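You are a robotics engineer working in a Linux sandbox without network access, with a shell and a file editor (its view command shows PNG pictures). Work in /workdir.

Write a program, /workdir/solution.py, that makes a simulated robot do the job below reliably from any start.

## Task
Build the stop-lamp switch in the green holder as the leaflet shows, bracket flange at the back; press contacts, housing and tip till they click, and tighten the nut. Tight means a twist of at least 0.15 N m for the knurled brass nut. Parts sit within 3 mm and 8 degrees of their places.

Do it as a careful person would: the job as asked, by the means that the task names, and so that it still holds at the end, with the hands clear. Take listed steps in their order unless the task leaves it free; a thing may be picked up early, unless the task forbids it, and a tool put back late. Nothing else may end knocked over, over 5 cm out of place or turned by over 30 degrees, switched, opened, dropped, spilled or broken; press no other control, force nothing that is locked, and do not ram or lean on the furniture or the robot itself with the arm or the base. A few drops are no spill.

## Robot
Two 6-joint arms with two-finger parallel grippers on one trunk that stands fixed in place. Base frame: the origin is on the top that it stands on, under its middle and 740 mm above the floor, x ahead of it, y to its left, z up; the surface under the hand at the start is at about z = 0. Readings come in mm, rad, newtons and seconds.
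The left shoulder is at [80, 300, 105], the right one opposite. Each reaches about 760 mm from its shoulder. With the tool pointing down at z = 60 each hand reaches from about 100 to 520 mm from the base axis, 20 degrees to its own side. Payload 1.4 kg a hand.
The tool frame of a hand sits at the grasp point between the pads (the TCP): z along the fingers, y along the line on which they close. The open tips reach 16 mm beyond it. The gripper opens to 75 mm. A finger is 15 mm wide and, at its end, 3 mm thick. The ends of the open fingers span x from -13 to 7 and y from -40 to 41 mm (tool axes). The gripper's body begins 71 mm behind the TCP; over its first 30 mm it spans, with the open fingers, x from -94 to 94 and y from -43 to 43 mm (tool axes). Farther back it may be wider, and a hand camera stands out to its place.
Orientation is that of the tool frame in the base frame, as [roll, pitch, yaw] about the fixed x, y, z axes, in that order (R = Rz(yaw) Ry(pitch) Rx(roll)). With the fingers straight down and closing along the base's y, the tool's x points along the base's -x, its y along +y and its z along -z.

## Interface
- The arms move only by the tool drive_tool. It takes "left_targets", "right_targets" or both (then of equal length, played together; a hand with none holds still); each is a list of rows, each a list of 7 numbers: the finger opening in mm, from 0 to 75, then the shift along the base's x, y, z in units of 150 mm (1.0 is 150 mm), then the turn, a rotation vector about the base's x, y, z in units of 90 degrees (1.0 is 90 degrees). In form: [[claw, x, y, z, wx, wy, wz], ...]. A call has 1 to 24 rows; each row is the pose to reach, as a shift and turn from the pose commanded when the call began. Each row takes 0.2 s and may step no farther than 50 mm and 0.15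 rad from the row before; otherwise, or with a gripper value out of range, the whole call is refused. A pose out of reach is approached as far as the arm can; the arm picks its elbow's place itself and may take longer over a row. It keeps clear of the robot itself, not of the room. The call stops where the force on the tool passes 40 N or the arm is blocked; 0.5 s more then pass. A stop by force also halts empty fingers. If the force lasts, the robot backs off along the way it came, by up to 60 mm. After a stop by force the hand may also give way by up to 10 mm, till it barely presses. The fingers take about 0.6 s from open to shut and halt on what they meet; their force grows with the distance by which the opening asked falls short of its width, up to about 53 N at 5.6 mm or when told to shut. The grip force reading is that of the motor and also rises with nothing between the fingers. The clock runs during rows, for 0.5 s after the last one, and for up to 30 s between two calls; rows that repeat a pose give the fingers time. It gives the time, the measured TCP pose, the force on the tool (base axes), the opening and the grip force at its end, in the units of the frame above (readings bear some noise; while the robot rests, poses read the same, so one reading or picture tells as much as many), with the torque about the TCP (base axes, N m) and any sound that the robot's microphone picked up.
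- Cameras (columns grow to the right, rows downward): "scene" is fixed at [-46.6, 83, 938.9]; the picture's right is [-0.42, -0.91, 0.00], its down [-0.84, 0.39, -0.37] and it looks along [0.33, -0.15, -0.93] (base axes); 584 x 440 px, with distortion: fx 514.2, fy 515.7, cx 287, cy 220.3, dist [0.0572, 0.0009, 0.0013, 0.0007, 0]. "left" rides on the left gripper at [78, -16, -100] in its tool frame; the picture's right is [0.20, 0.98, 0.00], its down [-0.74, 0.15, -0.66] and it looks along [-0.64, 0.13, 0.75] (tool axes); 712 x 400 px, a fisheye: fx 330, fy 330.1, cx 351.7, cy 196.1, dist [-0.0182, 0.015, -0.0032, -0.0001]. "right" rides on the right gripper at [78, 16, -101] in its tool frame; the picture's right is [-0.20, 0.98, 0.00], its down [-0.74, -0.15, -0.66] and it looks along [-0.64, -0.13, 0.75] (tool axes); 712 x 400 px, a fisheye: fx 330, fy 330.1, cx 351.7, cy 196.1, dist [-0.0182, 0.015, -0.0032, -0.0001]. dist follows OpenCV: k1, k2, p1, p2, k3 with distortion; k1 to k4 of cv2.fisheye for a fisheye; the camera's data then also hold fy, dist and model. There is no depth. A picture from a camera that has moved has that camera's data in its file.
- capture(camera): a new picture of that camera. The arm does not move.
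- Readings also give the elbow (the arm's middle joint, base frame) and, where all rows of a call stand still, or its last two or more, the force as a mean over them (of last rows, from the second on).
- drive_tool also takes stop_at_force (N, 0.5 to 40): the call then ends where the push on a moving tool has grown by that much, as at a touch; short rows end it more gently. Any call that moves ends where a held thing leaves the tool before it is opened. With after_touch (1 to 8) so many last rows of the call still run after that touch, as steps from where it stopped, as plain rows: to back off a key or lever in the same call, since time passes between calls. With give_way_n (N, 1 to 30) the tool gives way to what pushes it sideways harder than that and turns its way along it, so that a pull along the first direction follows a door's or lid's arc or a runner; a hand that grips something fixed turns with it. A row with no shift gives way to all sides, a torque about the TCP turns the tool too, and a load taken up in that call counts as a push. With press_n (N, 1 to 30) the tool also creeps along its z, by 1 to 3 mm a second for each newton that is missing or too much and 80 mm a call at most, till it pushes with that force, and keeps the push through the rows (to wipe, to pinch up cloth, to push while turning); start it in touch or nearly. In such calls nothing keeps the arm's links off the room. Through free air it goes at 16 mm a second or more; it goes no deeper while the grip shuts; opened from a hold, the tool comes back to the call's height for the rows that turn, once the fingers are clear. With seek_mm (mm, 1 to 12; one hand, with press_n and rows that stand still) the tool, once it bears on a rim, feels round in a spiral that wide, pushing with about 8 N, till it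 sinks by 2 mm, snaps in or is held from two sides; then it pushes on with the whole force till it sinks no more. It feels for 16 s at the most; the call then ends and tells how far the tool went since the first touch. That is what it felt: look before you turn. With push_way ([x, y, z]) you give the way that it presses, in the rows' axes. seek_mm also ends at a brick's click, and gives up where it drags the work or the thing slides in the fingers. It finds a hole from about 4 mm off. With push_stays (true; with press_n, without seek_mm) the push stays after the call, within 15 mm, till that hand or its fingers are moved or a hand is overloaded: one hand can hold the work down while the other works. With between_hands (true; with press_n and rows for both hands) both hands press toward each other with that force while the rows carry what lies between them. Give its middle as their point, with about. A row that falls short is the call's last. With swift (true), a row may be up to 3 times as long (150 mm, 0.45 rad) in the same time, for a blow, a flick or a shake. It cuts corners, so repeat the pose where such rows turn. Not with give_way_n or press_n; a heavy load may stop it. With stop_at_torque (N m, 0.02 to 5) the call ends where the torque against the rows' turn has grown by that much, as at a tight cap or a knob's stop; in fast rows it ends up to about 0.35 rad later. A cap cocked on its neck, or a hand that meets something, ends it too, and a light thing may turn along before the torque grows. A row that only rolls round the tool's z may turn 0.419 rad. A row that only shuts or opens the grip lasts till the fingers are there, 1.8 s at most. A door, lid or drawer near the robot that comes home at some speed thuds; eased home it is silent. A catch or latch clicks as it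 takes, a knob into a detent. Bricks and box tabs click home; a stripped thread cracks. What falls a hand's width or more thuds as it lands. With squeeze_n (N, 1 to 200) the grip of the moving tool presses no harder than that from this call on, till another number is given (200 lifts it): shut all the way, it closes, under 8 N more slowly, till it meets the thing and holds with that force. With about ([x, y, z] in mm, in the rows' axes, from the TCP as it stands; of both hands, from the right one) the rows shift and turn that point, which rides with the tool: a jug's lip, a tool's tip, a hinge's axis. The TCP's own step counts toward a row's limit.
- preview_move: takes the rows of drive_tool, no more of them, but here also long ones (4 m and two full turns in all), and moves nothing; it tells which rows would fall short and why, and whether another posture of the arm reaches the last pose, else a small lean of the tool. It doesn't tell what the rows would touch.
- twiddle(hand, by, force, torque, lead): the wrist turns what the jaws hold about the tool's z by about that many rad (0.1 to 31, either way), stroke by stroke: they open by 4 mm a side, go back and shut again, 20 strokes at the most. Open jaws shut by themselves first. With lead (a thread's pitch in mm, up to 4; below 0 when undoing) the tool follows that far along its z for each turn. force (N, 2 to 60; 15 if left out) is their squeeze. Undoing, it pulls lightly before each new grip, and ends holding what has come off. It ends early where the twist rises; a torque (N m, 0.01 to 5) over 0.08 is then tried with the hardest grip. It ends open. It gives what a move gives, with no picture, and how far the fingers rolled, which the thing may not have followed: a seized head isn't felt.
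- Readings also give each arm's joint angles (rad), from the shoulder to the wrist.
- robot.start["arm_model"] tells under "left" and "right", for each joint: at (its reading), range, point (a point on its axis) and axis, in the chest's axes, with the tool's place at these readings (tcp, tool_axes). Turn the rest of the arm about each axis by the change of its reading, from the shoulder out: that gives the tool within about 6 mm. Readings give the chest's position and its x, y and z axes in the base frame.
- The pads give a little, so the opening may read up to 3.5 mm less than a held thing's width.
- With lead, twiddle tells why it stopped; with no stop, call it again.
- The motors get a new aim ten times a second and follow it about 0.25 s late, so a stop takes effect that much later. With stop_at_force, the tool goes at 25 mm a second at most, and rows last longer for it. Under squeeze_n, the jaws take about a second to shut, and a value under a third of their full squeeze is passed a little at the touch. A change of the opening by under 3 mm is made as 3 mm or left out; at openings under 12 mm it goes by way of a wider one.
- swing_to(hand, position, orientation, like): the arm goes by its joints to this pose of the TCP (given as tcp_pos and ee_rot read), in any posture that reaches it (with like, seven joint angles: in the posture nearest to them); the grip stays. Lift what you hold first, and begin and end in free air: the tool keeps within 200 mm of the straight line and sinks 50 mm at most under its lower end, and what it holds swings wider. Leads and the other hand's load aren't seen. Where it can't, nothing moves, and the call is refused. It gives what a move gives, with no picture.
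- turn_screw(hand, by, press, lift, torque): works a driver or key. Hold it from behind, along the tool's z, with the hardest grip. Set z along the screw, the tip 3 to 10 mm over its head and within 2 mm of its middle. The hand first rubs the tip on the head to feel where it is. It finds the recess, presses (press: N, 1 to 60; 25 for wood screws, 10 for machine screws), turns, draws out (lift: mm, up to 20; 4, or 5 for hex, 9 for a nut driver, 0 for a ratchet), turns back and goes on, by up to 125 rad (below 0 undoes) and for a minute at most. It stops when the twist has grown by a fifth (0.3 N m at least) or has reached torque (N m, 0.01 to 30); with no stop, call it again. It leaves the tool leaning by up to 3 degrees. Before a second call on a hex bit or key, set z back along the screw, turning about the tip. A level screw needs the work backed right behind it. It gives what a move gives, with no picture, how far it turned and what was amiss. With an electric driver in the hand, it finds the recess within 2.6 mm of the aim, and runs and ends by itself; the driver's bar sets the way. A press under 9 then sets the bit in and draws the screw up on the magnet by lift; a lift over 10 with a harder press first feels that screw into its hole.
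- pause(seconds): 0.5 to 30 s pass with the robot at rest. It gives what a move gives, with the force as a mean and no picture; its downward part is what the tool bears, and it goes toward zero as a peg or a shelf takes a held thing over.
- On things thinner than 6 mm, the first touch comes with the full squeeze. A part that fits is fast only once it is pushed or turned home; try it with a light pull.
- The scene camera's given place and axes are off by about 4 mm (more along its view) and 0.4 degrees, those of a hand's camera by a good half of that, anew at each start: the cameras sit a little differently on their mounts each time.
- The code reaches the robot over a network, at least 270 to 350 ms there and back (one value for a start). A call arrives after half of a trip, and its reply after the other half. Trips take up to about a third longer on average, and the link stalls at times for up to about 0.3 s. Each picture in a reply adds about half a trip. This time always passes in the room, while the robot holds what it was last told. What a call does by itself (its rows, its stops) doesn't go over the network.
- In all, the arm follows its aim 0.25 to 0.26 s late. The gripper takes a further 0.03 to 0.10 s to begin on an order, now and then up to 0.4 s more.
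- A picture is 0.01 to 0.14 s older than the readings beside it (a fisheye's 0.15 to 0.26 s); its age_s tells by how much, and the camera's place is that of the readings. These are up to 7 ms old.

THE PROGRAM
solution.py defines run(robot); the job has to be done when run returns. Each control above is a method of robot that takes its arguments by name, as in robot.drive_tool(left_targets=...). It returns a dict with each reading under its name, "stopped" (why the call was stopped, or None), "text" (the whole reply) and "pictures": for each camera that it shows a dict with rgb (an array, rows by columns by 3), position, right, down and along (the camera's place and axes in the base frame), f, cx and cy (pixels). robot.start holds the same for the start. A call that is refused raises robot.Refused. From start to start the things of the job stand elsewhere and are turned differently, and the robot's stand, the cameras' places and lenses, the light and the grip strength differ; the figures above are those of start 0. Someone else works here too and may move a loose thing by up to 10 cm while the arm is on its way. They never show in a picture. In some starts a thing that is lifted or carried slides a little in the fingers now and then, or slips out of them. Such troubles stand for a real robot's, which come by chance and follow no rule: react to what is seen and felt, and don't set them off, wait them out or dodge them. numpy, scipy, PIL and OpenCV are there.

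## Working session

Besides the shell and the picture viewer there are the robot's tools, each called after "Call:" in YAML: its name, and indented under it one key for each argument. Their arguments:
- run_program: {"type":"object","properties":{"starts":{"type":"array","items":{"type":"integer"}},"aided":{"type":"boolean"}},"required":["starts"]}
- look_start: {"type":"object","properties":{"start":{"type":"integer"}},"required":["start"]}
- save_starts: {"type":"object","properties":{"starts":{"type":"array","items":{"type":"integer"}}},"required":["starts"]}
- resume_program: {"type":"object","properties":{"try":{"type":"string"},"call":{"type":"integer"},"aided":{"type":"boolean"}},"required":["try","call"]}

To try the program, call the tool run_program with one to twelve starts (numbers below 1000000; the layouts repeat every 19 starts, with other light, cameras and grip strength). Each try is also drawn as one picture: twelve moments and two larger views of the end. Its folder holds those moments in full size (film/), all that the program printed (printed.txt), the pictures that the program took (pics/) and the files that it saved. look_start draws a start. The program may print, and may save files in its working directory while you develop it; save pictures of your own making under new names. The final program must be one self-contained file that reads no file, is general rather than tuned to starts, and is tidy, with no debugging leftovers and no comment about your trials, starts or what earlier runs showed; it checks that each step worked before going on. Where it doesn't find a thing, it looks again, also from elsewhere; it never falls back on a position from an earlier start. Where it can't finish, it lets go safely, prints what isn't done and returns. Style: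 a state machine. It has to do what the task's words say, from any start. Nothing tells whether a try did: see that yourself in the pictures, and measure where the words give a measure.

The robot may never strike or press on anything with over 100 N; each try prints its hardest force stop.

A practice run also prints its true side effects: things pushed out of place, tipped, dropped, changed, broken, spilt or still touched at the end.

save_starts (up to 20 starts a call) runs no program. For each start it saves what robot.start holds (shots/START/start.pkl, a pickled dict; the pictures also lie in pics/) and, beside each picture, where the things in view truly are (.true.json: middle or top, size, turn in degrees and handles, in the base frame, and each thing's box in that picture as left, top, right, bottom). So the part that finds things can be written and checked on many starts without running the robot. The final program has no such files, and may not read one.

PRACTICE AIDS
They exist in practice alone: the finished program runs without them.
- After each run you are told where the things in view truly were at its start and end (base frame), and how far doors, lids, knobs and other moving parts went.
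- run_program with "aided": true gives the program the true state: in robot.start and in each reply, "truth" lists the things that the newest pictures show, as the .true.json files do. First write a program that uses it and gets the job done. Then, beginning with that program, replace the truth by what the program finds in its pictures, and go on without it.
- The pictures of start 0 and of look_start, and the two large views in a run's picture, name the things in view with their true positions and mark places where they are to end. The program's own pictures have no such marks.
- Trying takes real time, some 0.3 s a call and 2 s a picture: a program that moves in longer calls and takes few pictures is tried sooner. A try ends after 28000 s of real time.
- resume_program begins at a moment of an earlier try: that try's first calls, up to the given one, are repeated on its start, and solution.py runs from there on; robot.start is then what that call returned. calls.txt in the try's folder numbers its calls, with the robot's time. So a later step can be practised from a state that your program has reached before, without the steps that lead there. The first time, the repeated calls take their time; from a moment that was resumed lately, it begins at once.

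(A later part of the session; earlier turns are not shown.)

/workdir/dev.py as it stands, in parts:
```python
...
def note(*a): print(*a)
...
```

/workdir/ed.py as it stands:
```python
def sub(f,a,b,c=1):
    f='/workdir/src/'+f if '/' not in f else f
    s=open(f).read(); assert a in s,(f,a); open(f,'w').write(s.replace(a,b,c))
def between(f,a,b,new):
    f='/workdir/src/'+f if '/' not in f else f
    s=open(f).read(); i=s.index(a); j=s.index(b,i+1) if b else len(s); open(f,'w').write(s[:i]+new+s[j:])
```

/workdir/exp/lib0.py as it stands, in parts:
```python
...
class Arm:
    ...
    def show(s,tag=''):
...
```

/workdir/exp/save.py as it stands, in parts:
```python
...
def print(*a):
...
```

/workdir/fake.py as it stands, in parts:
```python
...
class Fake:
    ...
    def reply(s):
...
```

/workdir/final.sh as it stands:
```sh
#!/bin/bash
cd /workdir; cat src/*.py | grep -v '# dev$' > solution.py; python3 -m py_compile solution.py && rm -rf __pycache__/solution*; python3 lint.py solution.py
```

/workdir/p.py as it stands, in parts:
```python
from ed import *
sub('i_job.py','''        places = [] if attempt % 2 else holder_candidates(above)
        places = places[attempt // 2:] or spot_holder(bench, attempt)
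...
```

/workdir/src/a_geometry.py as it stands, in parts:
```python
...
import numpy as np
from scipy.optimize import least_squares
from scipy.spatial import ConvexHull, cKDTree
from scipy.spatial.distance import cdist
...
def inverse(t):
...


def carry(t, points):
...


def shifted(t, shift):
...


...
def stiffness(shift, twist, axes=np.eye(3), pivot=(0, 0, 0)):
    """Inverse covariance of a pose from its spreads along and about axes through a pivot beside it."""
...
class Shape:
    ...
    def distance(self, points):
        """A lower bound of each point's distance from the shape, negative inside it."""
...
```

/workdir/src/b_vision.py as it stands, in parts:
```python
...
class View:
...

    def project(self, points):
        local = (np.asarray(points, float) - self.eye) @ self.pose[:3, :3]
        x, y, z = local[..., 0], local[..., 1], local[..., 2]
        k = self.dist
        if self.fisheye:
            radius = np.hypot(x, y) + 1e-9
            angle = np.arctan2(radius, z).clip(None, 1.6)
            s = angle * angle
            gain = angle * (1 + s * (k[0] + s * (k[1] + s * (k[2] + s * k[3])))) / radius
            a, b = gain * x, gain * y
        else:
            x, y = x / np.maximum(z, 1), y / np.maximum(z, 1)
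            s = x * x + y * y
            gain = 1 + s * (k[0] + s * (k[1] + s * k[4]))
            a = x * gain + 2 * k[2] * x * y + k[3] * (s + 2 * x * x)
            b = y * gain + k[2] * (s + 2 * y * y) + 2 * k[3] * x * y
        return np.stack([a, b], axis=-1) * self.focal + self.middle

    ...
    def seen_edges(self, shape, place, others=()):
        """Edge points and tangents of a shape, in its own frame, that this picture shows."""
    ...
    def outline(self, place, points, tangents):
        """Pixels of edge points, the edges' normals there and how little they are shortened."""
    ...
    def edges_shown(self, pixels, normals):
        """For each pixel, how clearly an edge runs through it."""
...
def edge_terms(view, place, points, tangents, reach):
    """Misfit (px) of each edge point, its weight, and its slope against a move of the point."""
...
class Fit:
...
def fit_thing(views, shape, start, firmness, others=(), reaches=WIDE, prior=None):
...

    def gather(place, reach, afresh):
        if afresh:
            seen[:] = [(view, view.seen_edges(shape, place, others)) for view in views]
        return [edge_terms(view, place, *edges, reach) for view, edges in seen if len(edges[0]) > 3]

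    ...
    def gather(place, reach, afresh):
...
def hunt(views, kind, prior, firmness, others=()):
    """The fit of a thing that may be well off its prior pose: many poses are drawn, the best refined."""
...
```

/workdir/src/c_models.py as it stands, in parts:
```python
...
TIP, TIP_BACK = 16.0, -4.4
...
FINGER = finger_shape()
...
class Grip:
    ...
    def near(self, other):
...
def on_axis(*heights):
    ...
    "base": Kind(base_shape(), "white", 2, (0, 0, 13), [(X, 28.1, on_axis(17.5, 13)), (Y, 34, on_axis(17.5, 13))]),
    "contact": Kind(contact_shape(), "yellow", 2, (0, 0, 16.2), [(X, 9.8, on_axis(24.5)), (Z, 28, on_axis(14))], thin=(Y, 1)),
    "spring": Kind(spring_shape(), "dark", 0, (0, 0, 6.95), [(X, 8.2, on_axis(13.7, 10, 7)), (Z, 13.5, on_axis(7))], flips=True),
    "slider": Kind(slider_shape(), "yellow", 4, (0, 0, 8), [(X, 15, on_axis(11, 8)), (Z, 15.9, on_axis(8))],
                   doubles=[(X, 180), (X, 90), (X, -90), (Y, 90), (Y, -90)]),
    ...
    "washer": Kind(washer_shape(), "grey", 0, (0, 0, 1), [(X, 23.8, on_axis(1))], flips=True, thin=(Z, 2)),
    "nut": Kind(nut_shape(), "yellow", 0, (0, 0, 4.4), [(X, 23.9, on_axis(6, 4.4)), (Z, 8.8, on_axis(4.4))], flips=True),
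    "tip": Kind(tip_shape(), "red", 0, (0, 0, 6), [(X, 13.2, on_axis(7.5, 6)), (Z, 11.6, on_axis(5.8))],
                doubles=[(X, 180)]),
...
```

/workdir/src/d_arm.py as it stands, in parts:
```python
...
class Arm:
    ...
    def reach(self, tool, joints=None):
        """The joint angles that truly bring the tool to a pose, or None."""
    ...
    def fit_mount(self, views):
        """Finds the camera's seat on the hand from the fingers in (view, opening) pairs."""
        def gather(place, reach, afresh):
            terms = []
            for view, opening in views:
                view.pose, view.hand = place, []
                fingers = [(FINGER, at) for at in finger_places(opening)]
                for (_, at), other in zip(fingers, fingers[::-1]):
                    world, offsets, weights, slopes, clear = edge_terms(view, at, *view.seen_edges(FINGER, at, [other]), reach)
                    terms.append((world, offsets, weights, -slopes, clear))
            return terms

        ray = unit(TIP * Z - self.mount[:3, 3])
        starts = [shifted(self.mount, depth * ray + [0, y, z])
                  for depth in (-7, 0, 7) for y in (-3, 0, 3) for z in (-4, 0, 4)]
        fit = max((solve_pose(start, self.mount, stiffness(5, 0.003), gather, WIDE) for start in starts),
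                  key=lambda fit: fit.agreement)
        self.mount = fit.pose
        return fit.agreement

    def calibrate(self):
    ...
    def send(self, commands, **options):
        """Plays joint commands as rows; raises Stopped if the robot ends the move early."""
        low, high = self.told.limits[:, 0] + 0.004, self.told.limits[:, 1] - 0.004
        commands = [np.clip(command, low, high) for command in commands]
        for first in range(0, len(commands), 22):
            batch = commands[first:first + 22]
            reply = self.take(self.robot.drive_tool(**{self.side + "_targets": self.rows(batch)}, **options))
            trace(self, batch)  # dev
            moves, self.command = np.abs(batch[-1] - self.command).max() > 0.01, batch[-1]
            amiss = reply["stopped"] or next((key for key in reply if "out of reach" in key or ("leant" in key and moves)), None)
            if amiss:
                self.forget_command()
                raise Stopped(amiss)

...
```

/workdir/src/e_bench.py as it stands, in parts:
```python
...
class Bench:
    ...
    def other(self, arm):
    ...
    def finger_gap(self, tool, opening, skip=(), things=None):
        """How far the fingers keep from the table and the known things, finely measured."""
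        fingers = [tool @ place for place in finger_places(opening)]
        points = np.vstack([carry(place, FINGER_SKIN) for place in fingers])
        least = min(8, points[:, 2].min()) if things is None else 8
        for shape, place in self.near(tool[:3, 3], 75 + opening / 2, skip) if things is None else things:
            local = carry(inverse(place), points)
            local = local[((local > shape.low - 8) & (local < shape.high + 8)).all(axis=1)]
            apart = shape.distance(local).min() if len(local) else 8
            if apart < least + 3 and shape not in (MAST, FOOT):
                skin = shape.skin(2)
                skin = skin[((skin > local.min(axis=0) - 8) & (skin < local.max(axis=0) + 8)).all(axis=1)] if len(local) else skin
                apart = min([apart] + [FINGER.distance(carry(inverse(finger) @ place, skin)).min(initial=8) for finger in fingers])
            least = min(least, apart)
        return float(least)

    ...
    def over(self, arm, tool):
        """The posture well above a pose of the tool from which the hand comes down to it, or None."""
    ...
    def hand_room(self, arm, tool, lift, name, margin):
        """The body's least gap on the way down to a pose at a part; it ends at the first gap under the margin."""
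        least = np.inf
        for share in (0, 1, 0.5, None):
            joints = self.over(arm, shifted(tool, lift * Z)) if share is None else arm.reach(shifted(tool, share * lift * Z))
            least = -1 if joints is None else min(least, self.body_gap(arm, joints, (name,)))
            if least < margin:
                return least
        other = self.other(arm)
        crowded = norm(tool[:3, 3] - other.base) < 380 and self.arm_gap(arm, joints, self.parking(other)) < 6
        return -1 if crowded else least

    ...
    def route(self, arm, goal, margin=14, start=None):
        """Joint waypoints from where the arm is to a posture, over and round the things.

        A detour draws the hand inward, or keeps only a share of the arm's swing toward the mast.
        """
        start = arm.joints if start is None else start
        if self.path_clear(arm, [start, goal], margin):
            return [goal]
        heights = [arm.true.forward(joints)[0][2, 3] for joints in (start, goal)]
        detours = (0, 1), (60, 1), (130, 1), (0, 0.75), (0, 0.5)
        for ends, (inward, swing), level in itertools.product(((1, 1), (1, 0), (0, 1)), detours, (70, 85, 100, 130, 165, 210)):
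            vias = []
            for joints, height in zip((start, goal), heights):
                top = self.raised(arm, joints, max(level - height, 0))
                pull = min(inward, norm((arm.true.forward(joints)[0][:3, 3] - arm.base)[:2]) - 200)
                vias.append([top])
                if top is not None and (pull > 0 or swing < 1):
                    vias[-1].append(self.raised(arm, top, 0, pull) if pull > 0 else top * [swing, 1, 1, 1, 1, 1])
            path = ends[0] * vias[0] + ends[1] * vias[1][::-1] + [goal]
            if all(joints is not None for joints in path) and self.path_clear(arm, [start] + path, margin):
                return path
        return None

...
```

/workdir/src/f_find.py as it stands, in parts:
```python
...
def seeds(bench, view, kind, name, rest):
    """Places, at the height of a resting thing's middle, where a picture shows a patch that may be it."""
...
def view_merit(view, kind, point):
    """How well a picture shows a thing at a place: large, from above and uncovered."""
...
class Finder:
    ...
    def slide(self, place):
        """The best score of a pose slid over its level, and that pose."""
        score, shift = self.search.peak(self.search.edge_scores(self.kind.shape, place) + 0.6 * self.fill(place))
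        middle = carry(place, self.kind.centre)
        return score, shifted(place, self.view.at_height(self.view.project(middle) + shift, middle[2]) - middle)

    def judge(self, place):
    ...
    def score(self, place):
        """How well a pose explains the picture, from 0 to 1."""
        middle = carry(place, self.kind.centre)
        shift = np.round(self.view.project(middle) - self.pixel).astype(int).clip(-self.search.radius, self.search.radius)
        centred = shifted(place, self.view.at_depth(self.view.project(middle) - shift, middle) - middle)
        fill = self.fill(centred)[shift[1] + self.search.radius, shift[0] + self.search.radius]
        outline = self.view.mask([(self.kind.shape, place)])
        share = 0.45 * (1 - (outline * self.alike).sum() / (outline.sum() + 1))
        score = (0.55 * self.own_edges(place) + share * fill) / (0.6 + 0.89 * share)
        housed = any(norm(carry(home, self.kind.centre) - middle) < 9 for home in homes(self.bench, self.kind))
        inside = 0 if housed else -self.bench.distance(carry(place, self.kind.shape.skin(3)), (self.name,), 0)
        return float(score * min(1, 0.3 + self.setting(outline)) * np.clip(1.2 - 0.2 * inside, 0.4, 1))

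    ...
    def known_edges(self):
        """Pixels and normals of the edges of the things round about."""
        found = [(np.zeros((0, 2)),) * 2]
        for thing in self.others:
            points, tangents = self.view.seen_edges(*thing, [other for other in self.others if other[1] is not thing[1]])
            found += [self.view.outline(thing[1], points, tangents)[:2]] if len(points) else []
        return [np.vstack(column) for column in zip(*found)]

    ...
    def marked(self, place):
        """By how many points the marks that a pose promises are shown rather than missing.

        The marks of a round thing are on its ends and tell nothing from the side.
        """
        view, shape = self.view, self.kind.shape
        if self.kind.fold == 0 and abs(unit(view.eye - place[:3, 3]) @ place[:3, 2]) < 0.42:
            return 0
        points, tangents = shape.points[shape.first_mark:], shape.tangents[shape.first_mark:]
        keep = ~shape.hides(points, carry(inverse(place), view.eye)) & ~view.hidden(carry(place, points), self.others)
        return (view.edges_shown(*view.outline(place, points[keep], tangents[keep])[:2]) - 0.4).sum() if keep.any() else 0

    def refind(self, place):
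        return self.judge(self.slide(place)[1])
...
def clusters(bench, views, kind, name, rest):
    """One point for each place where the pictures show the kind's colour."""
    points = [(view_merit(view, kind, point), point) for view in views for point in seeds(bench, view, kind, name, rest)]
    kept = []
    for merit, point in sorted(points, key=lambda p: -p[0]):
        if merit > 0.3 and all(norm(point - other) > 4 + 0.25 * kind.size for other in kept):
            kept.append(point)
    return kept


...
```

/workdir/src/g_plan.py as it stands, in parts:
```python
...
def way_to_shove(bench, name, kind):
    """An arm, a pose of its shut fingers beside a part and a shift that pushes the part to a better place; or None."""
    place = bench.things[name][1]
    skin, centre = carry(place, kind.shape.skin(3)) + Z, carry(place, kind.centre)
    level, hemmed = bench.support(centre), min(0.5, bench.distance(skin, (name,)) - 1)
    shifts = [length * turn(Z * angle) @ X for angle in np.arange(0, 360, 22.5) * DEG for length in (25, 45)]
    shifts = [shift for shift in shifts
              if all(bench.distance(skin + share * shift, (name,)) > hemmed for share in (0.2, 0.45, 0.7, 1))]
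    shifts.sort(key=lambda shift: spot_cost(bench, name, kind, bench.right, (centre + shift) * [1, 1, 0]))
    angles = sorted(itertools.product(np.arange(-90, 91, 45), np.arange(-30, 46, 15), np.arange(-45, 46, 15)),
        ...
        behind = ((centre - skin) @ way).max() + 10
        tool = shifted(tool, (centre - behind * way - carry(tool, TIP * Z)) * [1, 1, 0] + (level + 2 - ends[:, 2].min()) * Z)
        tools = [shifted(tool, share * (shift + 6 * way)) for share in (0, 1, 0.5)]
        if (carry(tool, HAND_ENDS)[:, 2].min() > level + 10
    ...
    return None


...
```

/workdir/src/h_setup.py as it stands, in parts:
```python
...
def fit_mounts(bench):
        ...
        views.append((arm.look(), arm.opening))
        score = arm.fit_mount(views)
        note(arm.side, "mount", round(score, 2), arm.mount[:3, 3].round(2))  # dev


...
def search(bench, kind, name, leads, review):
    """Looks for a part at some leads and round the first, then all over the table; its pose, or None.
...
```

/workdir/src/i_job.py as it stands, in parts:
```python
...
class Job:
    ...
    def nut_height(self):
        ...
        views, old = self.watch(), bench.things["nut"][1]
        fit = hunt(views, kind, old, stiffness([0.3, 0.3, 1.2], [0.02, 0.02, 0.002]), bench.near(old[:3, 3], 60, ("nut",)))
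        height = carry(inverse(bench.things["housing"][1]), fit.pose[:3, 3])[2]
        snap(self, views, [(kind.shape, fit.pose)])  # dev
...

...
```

```bash
cd /workdir && cat > /tmp/e.py <<'EOF'
from ed import *
sub('a_geometry.py', 'from scipy.optimize import least_squares\n', '')
sub('c_models.py', '''(0, 0, 16.2), [(X, 9.8, on_axis(24.5)), (Z, 28, on_axis(14))], thin=(Y, 1)),''',
 '''(0, 0, 16.2), [(X, 9.8, on_axis(24.5)), (Z, 28, on_axis(14))],
                    thin=(Y, 1)),''')
sub('c_models.py', '''[(X, 8.2, on_axis(13.7, 10, 7)), (Z, 13.5, on_axis(7))], flips=True),''',
 '''[(X, 8.2, on_axis(13.7, 10, 7)), (Z, 13.5, on_axis(7))],
                   flips=True),''')
sub('c_models.py', '''[(X, 23.9, on_axis(6, 4.4)), (Z, 8.8, on_axis(4.4))], flips=True),''',
 '''[(X, 23.9, on_axis(6, 4.4)), (Z, 8.8, on_axis(4.4))],
                flips=True),''')
sub('d_arm.py', '''                    world, offsets, weights, slopes, clear = edge_terms(view, at, *view.seen_edges(FINGER, at, [other]), reach)
''', '''                    edges = view.seen_edges(FINGER, at, [other])
                    world, offsets, weights, slopes, clear = edge_terms(view, at, *edges, reach)
''')
sub('d_arm.py', 'def gather(place, reach, afresh):', 'def gather(place, reach, _):')
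sub('d_arm.py', '''            amiss = reply["stopped"] or next((key for key in reply if "out of reach" in key or ("leant" in key and moves)), None)
''', '''            notices = (key for key in reply if "out of reach" in key or ("leant" in key and moves))
            amiss = reply["stopped"] or next(notices, None)
''')
sub('e_bench.py', '''                skin = skin[((skin > local.min(axis=0) - 8) & (skin < local.max(axis=0) + 8)).all(axis=1)] if len(local) else skin
                apart = min([apart] + [FINGER.distance(carry(inverse(finger) @ place, skin)).min(initial=8) for finger in fingers])
''', '''                if len(local):
                    skin = skin[((skin > local.min(axis=0) - 8) & (skin < local.max(axis=0) + 8)).all(axis=1)]
                for finger in fingers:
                    apart = min(apart, FINGER.distance(carry(inverse(finger) @ place, skin)).min(initial=8))
''')
sub('e_bench.py', '''            joints = self.over(arm, shifted(tool, lift * Z)) if share is None else arm.reach(shifted(tool, share * lift * Z))
''', '''            if share is None:
                joints = self.over(arm, shifted(tool, lift * Z))
            else:
                joints = arm.reach(shifted(tool, share * lift * Z))
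''')
sub('e_bench.py', '''        detours = (0, 1), (60, 1), (130, 1), (0, 0.75), (0, 0.5)
        for ends, (inward, swing), level in itertools.product(((1, 1), (1, 0), (0, 1)), detours, (70, 85, 100, 130, 165, 210)):
''', '''        detours, levels = ((0, 1), (60, 1), (130, 1), (0, 0.75), (0, 0.5)), (70, 85, 100, 130, 165, 210)
        for ends, (inward, swing), level in itertools.product(((1, 1), (1, 0), (0, 1)), detours, levels):
''')
sub('f_find.py', '''        middle = carry(place, self.kind.centre)
        shift = np.round(self.view.project(middle) - self.pixel).astype(int).clip(-self.search.radius, self.search.radius)
''', '''        middle, radius = carry(place, self.kind.centre), self.search.radius
        shift = np.round(self.view.project(middle) - self.pixel).astype(int).clip(-radius, radius)
''')
sub('f_find.py', '[shift[1] + self.search.radius, shift[0] + self.search.radius]\n', '[shift[1] + radius, shift[0] + radius]\n')
sub('f_find.py', '''            points, tangents = self.view.seen_edges(*thing, [other for other in self.others if other[1] is not thing[1]])
''', '''            rest = [other for other in self.others if other[1] is not thing[1]]
            points, tangents = self.view.seen_edges(*thing, rest)
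''')
sub('f_find.py', '''        return (view.edges_shown(*view.outline(place, points[keep], tangents[keep])[:2]) - 0.4).sum() if keep.any() else 0

''', '''        if not keep.any():
            return 0
        return (view.edges_shown(*view.outline(place, points[keep], tangents[keep])[:2]) - 0.4).sum()
''')
sub('f_find.py', '''    points = [(view_merit(view, kind, point), point) for view in views for point in seeds(bench, view, kind, name, rest)]
''', '''    points = [(view_merit(view, kind, point), point)
              for view in views for point in seeds(bench, view, kind, name, rest)]
''')
sub('g_plan.py', '''        tool = shifted(tool, (centre - behind * way - carry(tool, TIP * Z)) * [1, 1, 0] + (level + 2 - ends[:, 2].min()) * Z)
''', '''        aside = (centre - behind * way - carry(tool, TIP * Z)) * [1, 1, 0]
        tool = shifted(tool, aside + (level + 2 - ends[:, 2].min()) * Z)
''')
sub('i_job.py', '''        fit = hunt(views, kind, old, stiffness([0.3, 0.3, 1.2], [0.02, 0.02, 0.002]), bench.near(old[:3, 3], 60, ("nut",)))
''', '''        firmness = stiffness([0.3, 0.3, 1.2], [0.02, 0.02, 0.002])
        fit = hunt(views, kind, old, firmness, bench.near(old[:3, 3], 60, ("nut",)))
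''')
sub('h_setup.py', '''        score = arm.fit_mount(views)
        note(arm.side, "mount", round(score, 2), arm.mount[:3, 3].round(2))  # dev
''', '''        arm.fit_mount(views)
        note(arm.side, "mount", arm.mount[:3, 3].round(2))  # dev
''')
sub('d_arm.py', '''        self.mount = fit.pose
        return fit.agreement
''', '''        self.mount = fit.pose
''')
EOF
PYTHONPATH=/workdir python3 /tmp/e.py && grep -n "least_squares" dev.py cal*.py | head -3; grep -n "class Fit" -A16 src/b_vision.py; ./final.sh; grep -n -B3 -A3 "^$" solution.py | python3 -c "
import re
s=open('/workdir/solution.py').read()
for m in re.finditer(r'\n\n\n\n',s): print('triple blank at', s[:m.start()].count('\n'))
"; grep -n "#" solution.py | grep -v -- '-----' | head -20
```

```text
cal2.py:26:        s=least_squares(res,np.zeros(24),x_scale='jac');x=s.x;r=s.fun[:-24].reshape(-1,6)
196:class Fit:
197-    """The outcome of a fit: the pose, what the edges alone tell of it and how well they agree."""
198-
199-    def __init__(self, place, information, agreement, count):
200-        self.pose, self.information = place, information
201-        self.agreement, self.count = agreement, count
202-
203-
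204-EDGE_NOISE = 0.9
205-WIDE, NARROW = (7, 5, 4, 3, 2.2, 1.6, 1.6), (3, 2.2, 1.6, 1.6)
206-
207-
208-def solve_pose(start, prior, firmness, gather, reaches):
209-    """Gauss-Newton steps on the edge terms that gather(pose, reach, afresh) yields."""
210-    place, information, agreement, count = start, np.zeros((6, 6)), 0.0, 0
211-    for index, reach in enumerate(reaches):
212-        terms = gather(place, reach, index % 2 == 0)
unused class attr __slots__
no docstring project 308
3053 lines
932:# Grips that cost this much serve only to fetch a part from a tight place, as the housing by its neck.
```

```bash
cd /workdir && grep -n "__slots__" -B4 -A10 src/*.py; grep -n "colour" src/*.py | grep -v '# dev$' | head -30; grep -n "def hunt" -A26 src/*.py
```

```text
src/g_plan.py-57-
src/g_plan.py-58-class Hold:
src/g_plan.py-59-    """One grip on a part at one site, to take it or to leave it there, and what that costs."""
src/g_plan.py-60-
src/g_plan.py:61:    __slots__ = "attitude grip place taking site arm cost doubt checked opening drop".split()
src/g_plan.py-62-
src/g_plan.py-63-    def __init__(self, attitude, grip, place, taking, cost, doubt):
src/g_plan.py-64-        self.attitude, self.grip, self.place, self.taking = attitude, grip, place, taking
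src/g_plan.py-65-        self.site, self.arm = attitude[:2]
src/g_plan.py-66-        self.cost = cost + (grip.cost if taking else self.site.toll)
src/g_plan.py-67-        self.doubt, self.checked, self.opening, self.drop = doubt, False, grip.width + 8, 0.0
src/g_plan.py-68-
src/g_plan.py-69-    @property
src/g_plan.py-70-    def tool(self):
src/g_plan.py-71-        return self.place @ self.grip.pose
src/a_geometry.py:238:    def coloured(self, tint):
src/a_geometry.py:239:        """For each solid of a colour, the points of the skin that lie on it."""
src/b_vision.py:10:    """For each colour of the bench, how surely each pixel has it."""
src/b_vision.py:109:        """The pixels that things cover, or only their solids of one colour."""
src/b_vision.py:256:    """Slides a shape's edges and colours over the part of a picture around one pixel."""
src/b_vision.py:300:    def fill_scores(self, shape, place, tint, colour, open_view):
src/b_vision.py:301:        """How well a colour fills a shape's outline and ends there, where the view is open."""
src/b_vision.py:308:                            in ((colour, inside), (open_view, inside), (colour, around)))
src/b_vision.py:327:        inner = np.vstack([0.8 * skin + 0.2 * skin.mean(axis=0) for skin in kind.shape.coloured(kind.tint)])
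src/b_vision.py:355:    fit.colour = colour_share(views, kind, fit.pose, others)
src/b_vision.py:359:def colour_share(views, kind, place, others):
src/b_vision.py:360:    """How much of what the pictures show of a thing at a pose has the thing's colour."""
src/b_vision.py:361:    inner = carry(place, np.vstack([0.8 * skin + 0.2 * skin.mean(axis=0) for skin in kind.shape.coloured(kind.tint)]))
src/c_models.py:167:    """A kind of thing: its shape, colour and symmetry, how it can lie and how it can be held.
src/f_find.py:11:    """Places of the patches of a colour whose area, in mm^2 at that height, is in a range."""
src/f_find.py:69:def colour_of(bench, view, kind, name):
src/f_find.py:70:    """Where a picture has the kind's colour, where it is open, and where known things have it too."""
src/f_find.py:83:    colour = colour_of(bench, view, kind, name)[0]
src/f_find.py:84:    mask = cv2.morphologyEx(np.uint8(colour > 0.45), cv2.MORPH_CLOSE, np.ones((3, 3), np.uint8))
src/f_find.py:113:        colour, opened, self.alike = colour_of(bench, view, kind, name)
src/f_find.py:114:        self.colour, self.opened = self.search.cut(colour), self.search.cut(opened * (1 - self.alike))
src/f_find.py:118:        return self.search.fill_scores(self.kind.shape, place, self.kind.tint, self.colour, self.opened)
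src/f_find.py:223:    """One point for each place where the pictures show the kind's colour."""
src/i_job.py:605:            sits = near and fit.agreement > 0.35 and fit.colour > least
src/i_job.py:606:            if sits or sure or (fit.agreement > 0.55 and fit.colour > 0.45):
src/i_job.py:661:        if fit.colour < 0.4:
src/b_vision.py:343:def hunt(views, kind, prior, firmness, others=()):
src/b_vision.py-344-    """The fit of a thing that may be well off its prior pose: many poses are drawn, the best refined."""
src/b_vision.py-345-    spread, random = np.linalg.cholesky(np.linalg.inv(firmness)), np.random.default_rng(1)
src/b_vision.py-346-    probes = [Probe(view, kind, prior, others, 3 * np.abs(spread[:3]).max() + 3) for view in views]
src/b_vision.py-347-    draws = np.vstack([np.zeros(6), 1.2 * random.normal(size=(2400, 6))])
src/b_vision.py-348-    for width in (0.5, 0.25, 0.12, 0):
src/b_vision.py-349-        scores = sum(probe.scores(draws @ spread.T, width > 0.2) for probe in probes)
src/b_vision.py-350-        best = draws[np.argsort(0.004 * np.square(draws).sum(axis=1) - scores)[:24]]
src/b_vision.py-351-        draws = np.vstack([best, np.repeat(best, 40, axis=0) + width * random.normal(size=(960, 6))])
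src/b_vision.py-352-    fits = [fit_thing(views, kind.shape, start, firmness, others, NARROW, prior)
src/b_vision.py-353-            for start in (prior, nudged(prior, spread @ best[0]))]
src/b_vision.py-354-    fit = max(fits, key=lambda f: f.agreement - 0.004 * gap(f.pose, prior) @ firmness @ gap(f.pose, prior))
src/b_vision.py-355-    fit.colour = colour_share(views, kind, fit.pose, others)
src/b_vision.py-356-    return fit
src/b_vision.py-357-
src/b_vision.py-358-
src/b_vision.py-359-def colour_share(views, kind, place, others):
src/b_vision.py-360-    """How much of what the pictures show of a thing at a pose has the thing's colour."""
src/b_vision.py-361-    inner = carry(place, np.vstack([0.8 * skin + 0.2 * skin.mean(axis=0) for skin in kind.shape.coloured(kind.tint)]))
src/b_vision.py-362-    values = []
src/b_vision.py-363-    for view in views:
src/b_vision.py-364-        pixels = view.project(inner)
src/b_vision.py-365-        pixels = pixels[view.shows(pixels) & ~view.hidden(inner, others)].round().astype(int)
src/b_vision.py-366-        values += list(view.tints[kind.tint][pixels[:, 1], pixels[:, 0]] / 255)
src/b_vision.py-367-    return float(np.mean(values)) if values else 0.0
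src/b_vision.py-368-
src/b_vision.py-369-
```

```bash
cd /workdir && cat > /tmp/e.py <<'EOF'
from ed import *
sub('b_vision.py', '''        self.agreement, self.count = agreement, count
''', '''        self.agreement, self.count, self.colour = agreement, count, 0.0
''')
sub('b_vision.py', '''    def project(self, points):
''', '''    def project(self, points):
        """The pixels at which points show."""
''')
EOF
PYTHONPATH=/workdir python3 /tmp/e.py && ./final.sh && cp -r src bak/src_13; python3 -c "
for n in (68,69,71,73,75,78,79,81,82,83,84,86,87,88,90,91,92,93,94,95,96,97,98): print(n, n%19, end='; ')"
```

```text
unused class attr __slots__
3054 lines
68 11; 69 12; 71 14; 73 16; 75 18; 78 2; 79 3; 81 5; 82 6; 83 7; 84 8; 86 10; 87 11; 88 12; 90 14; 91 15; 92 16; 93 17; 94 18; 95 0; 96 1; 97 2; 98 3; 
```

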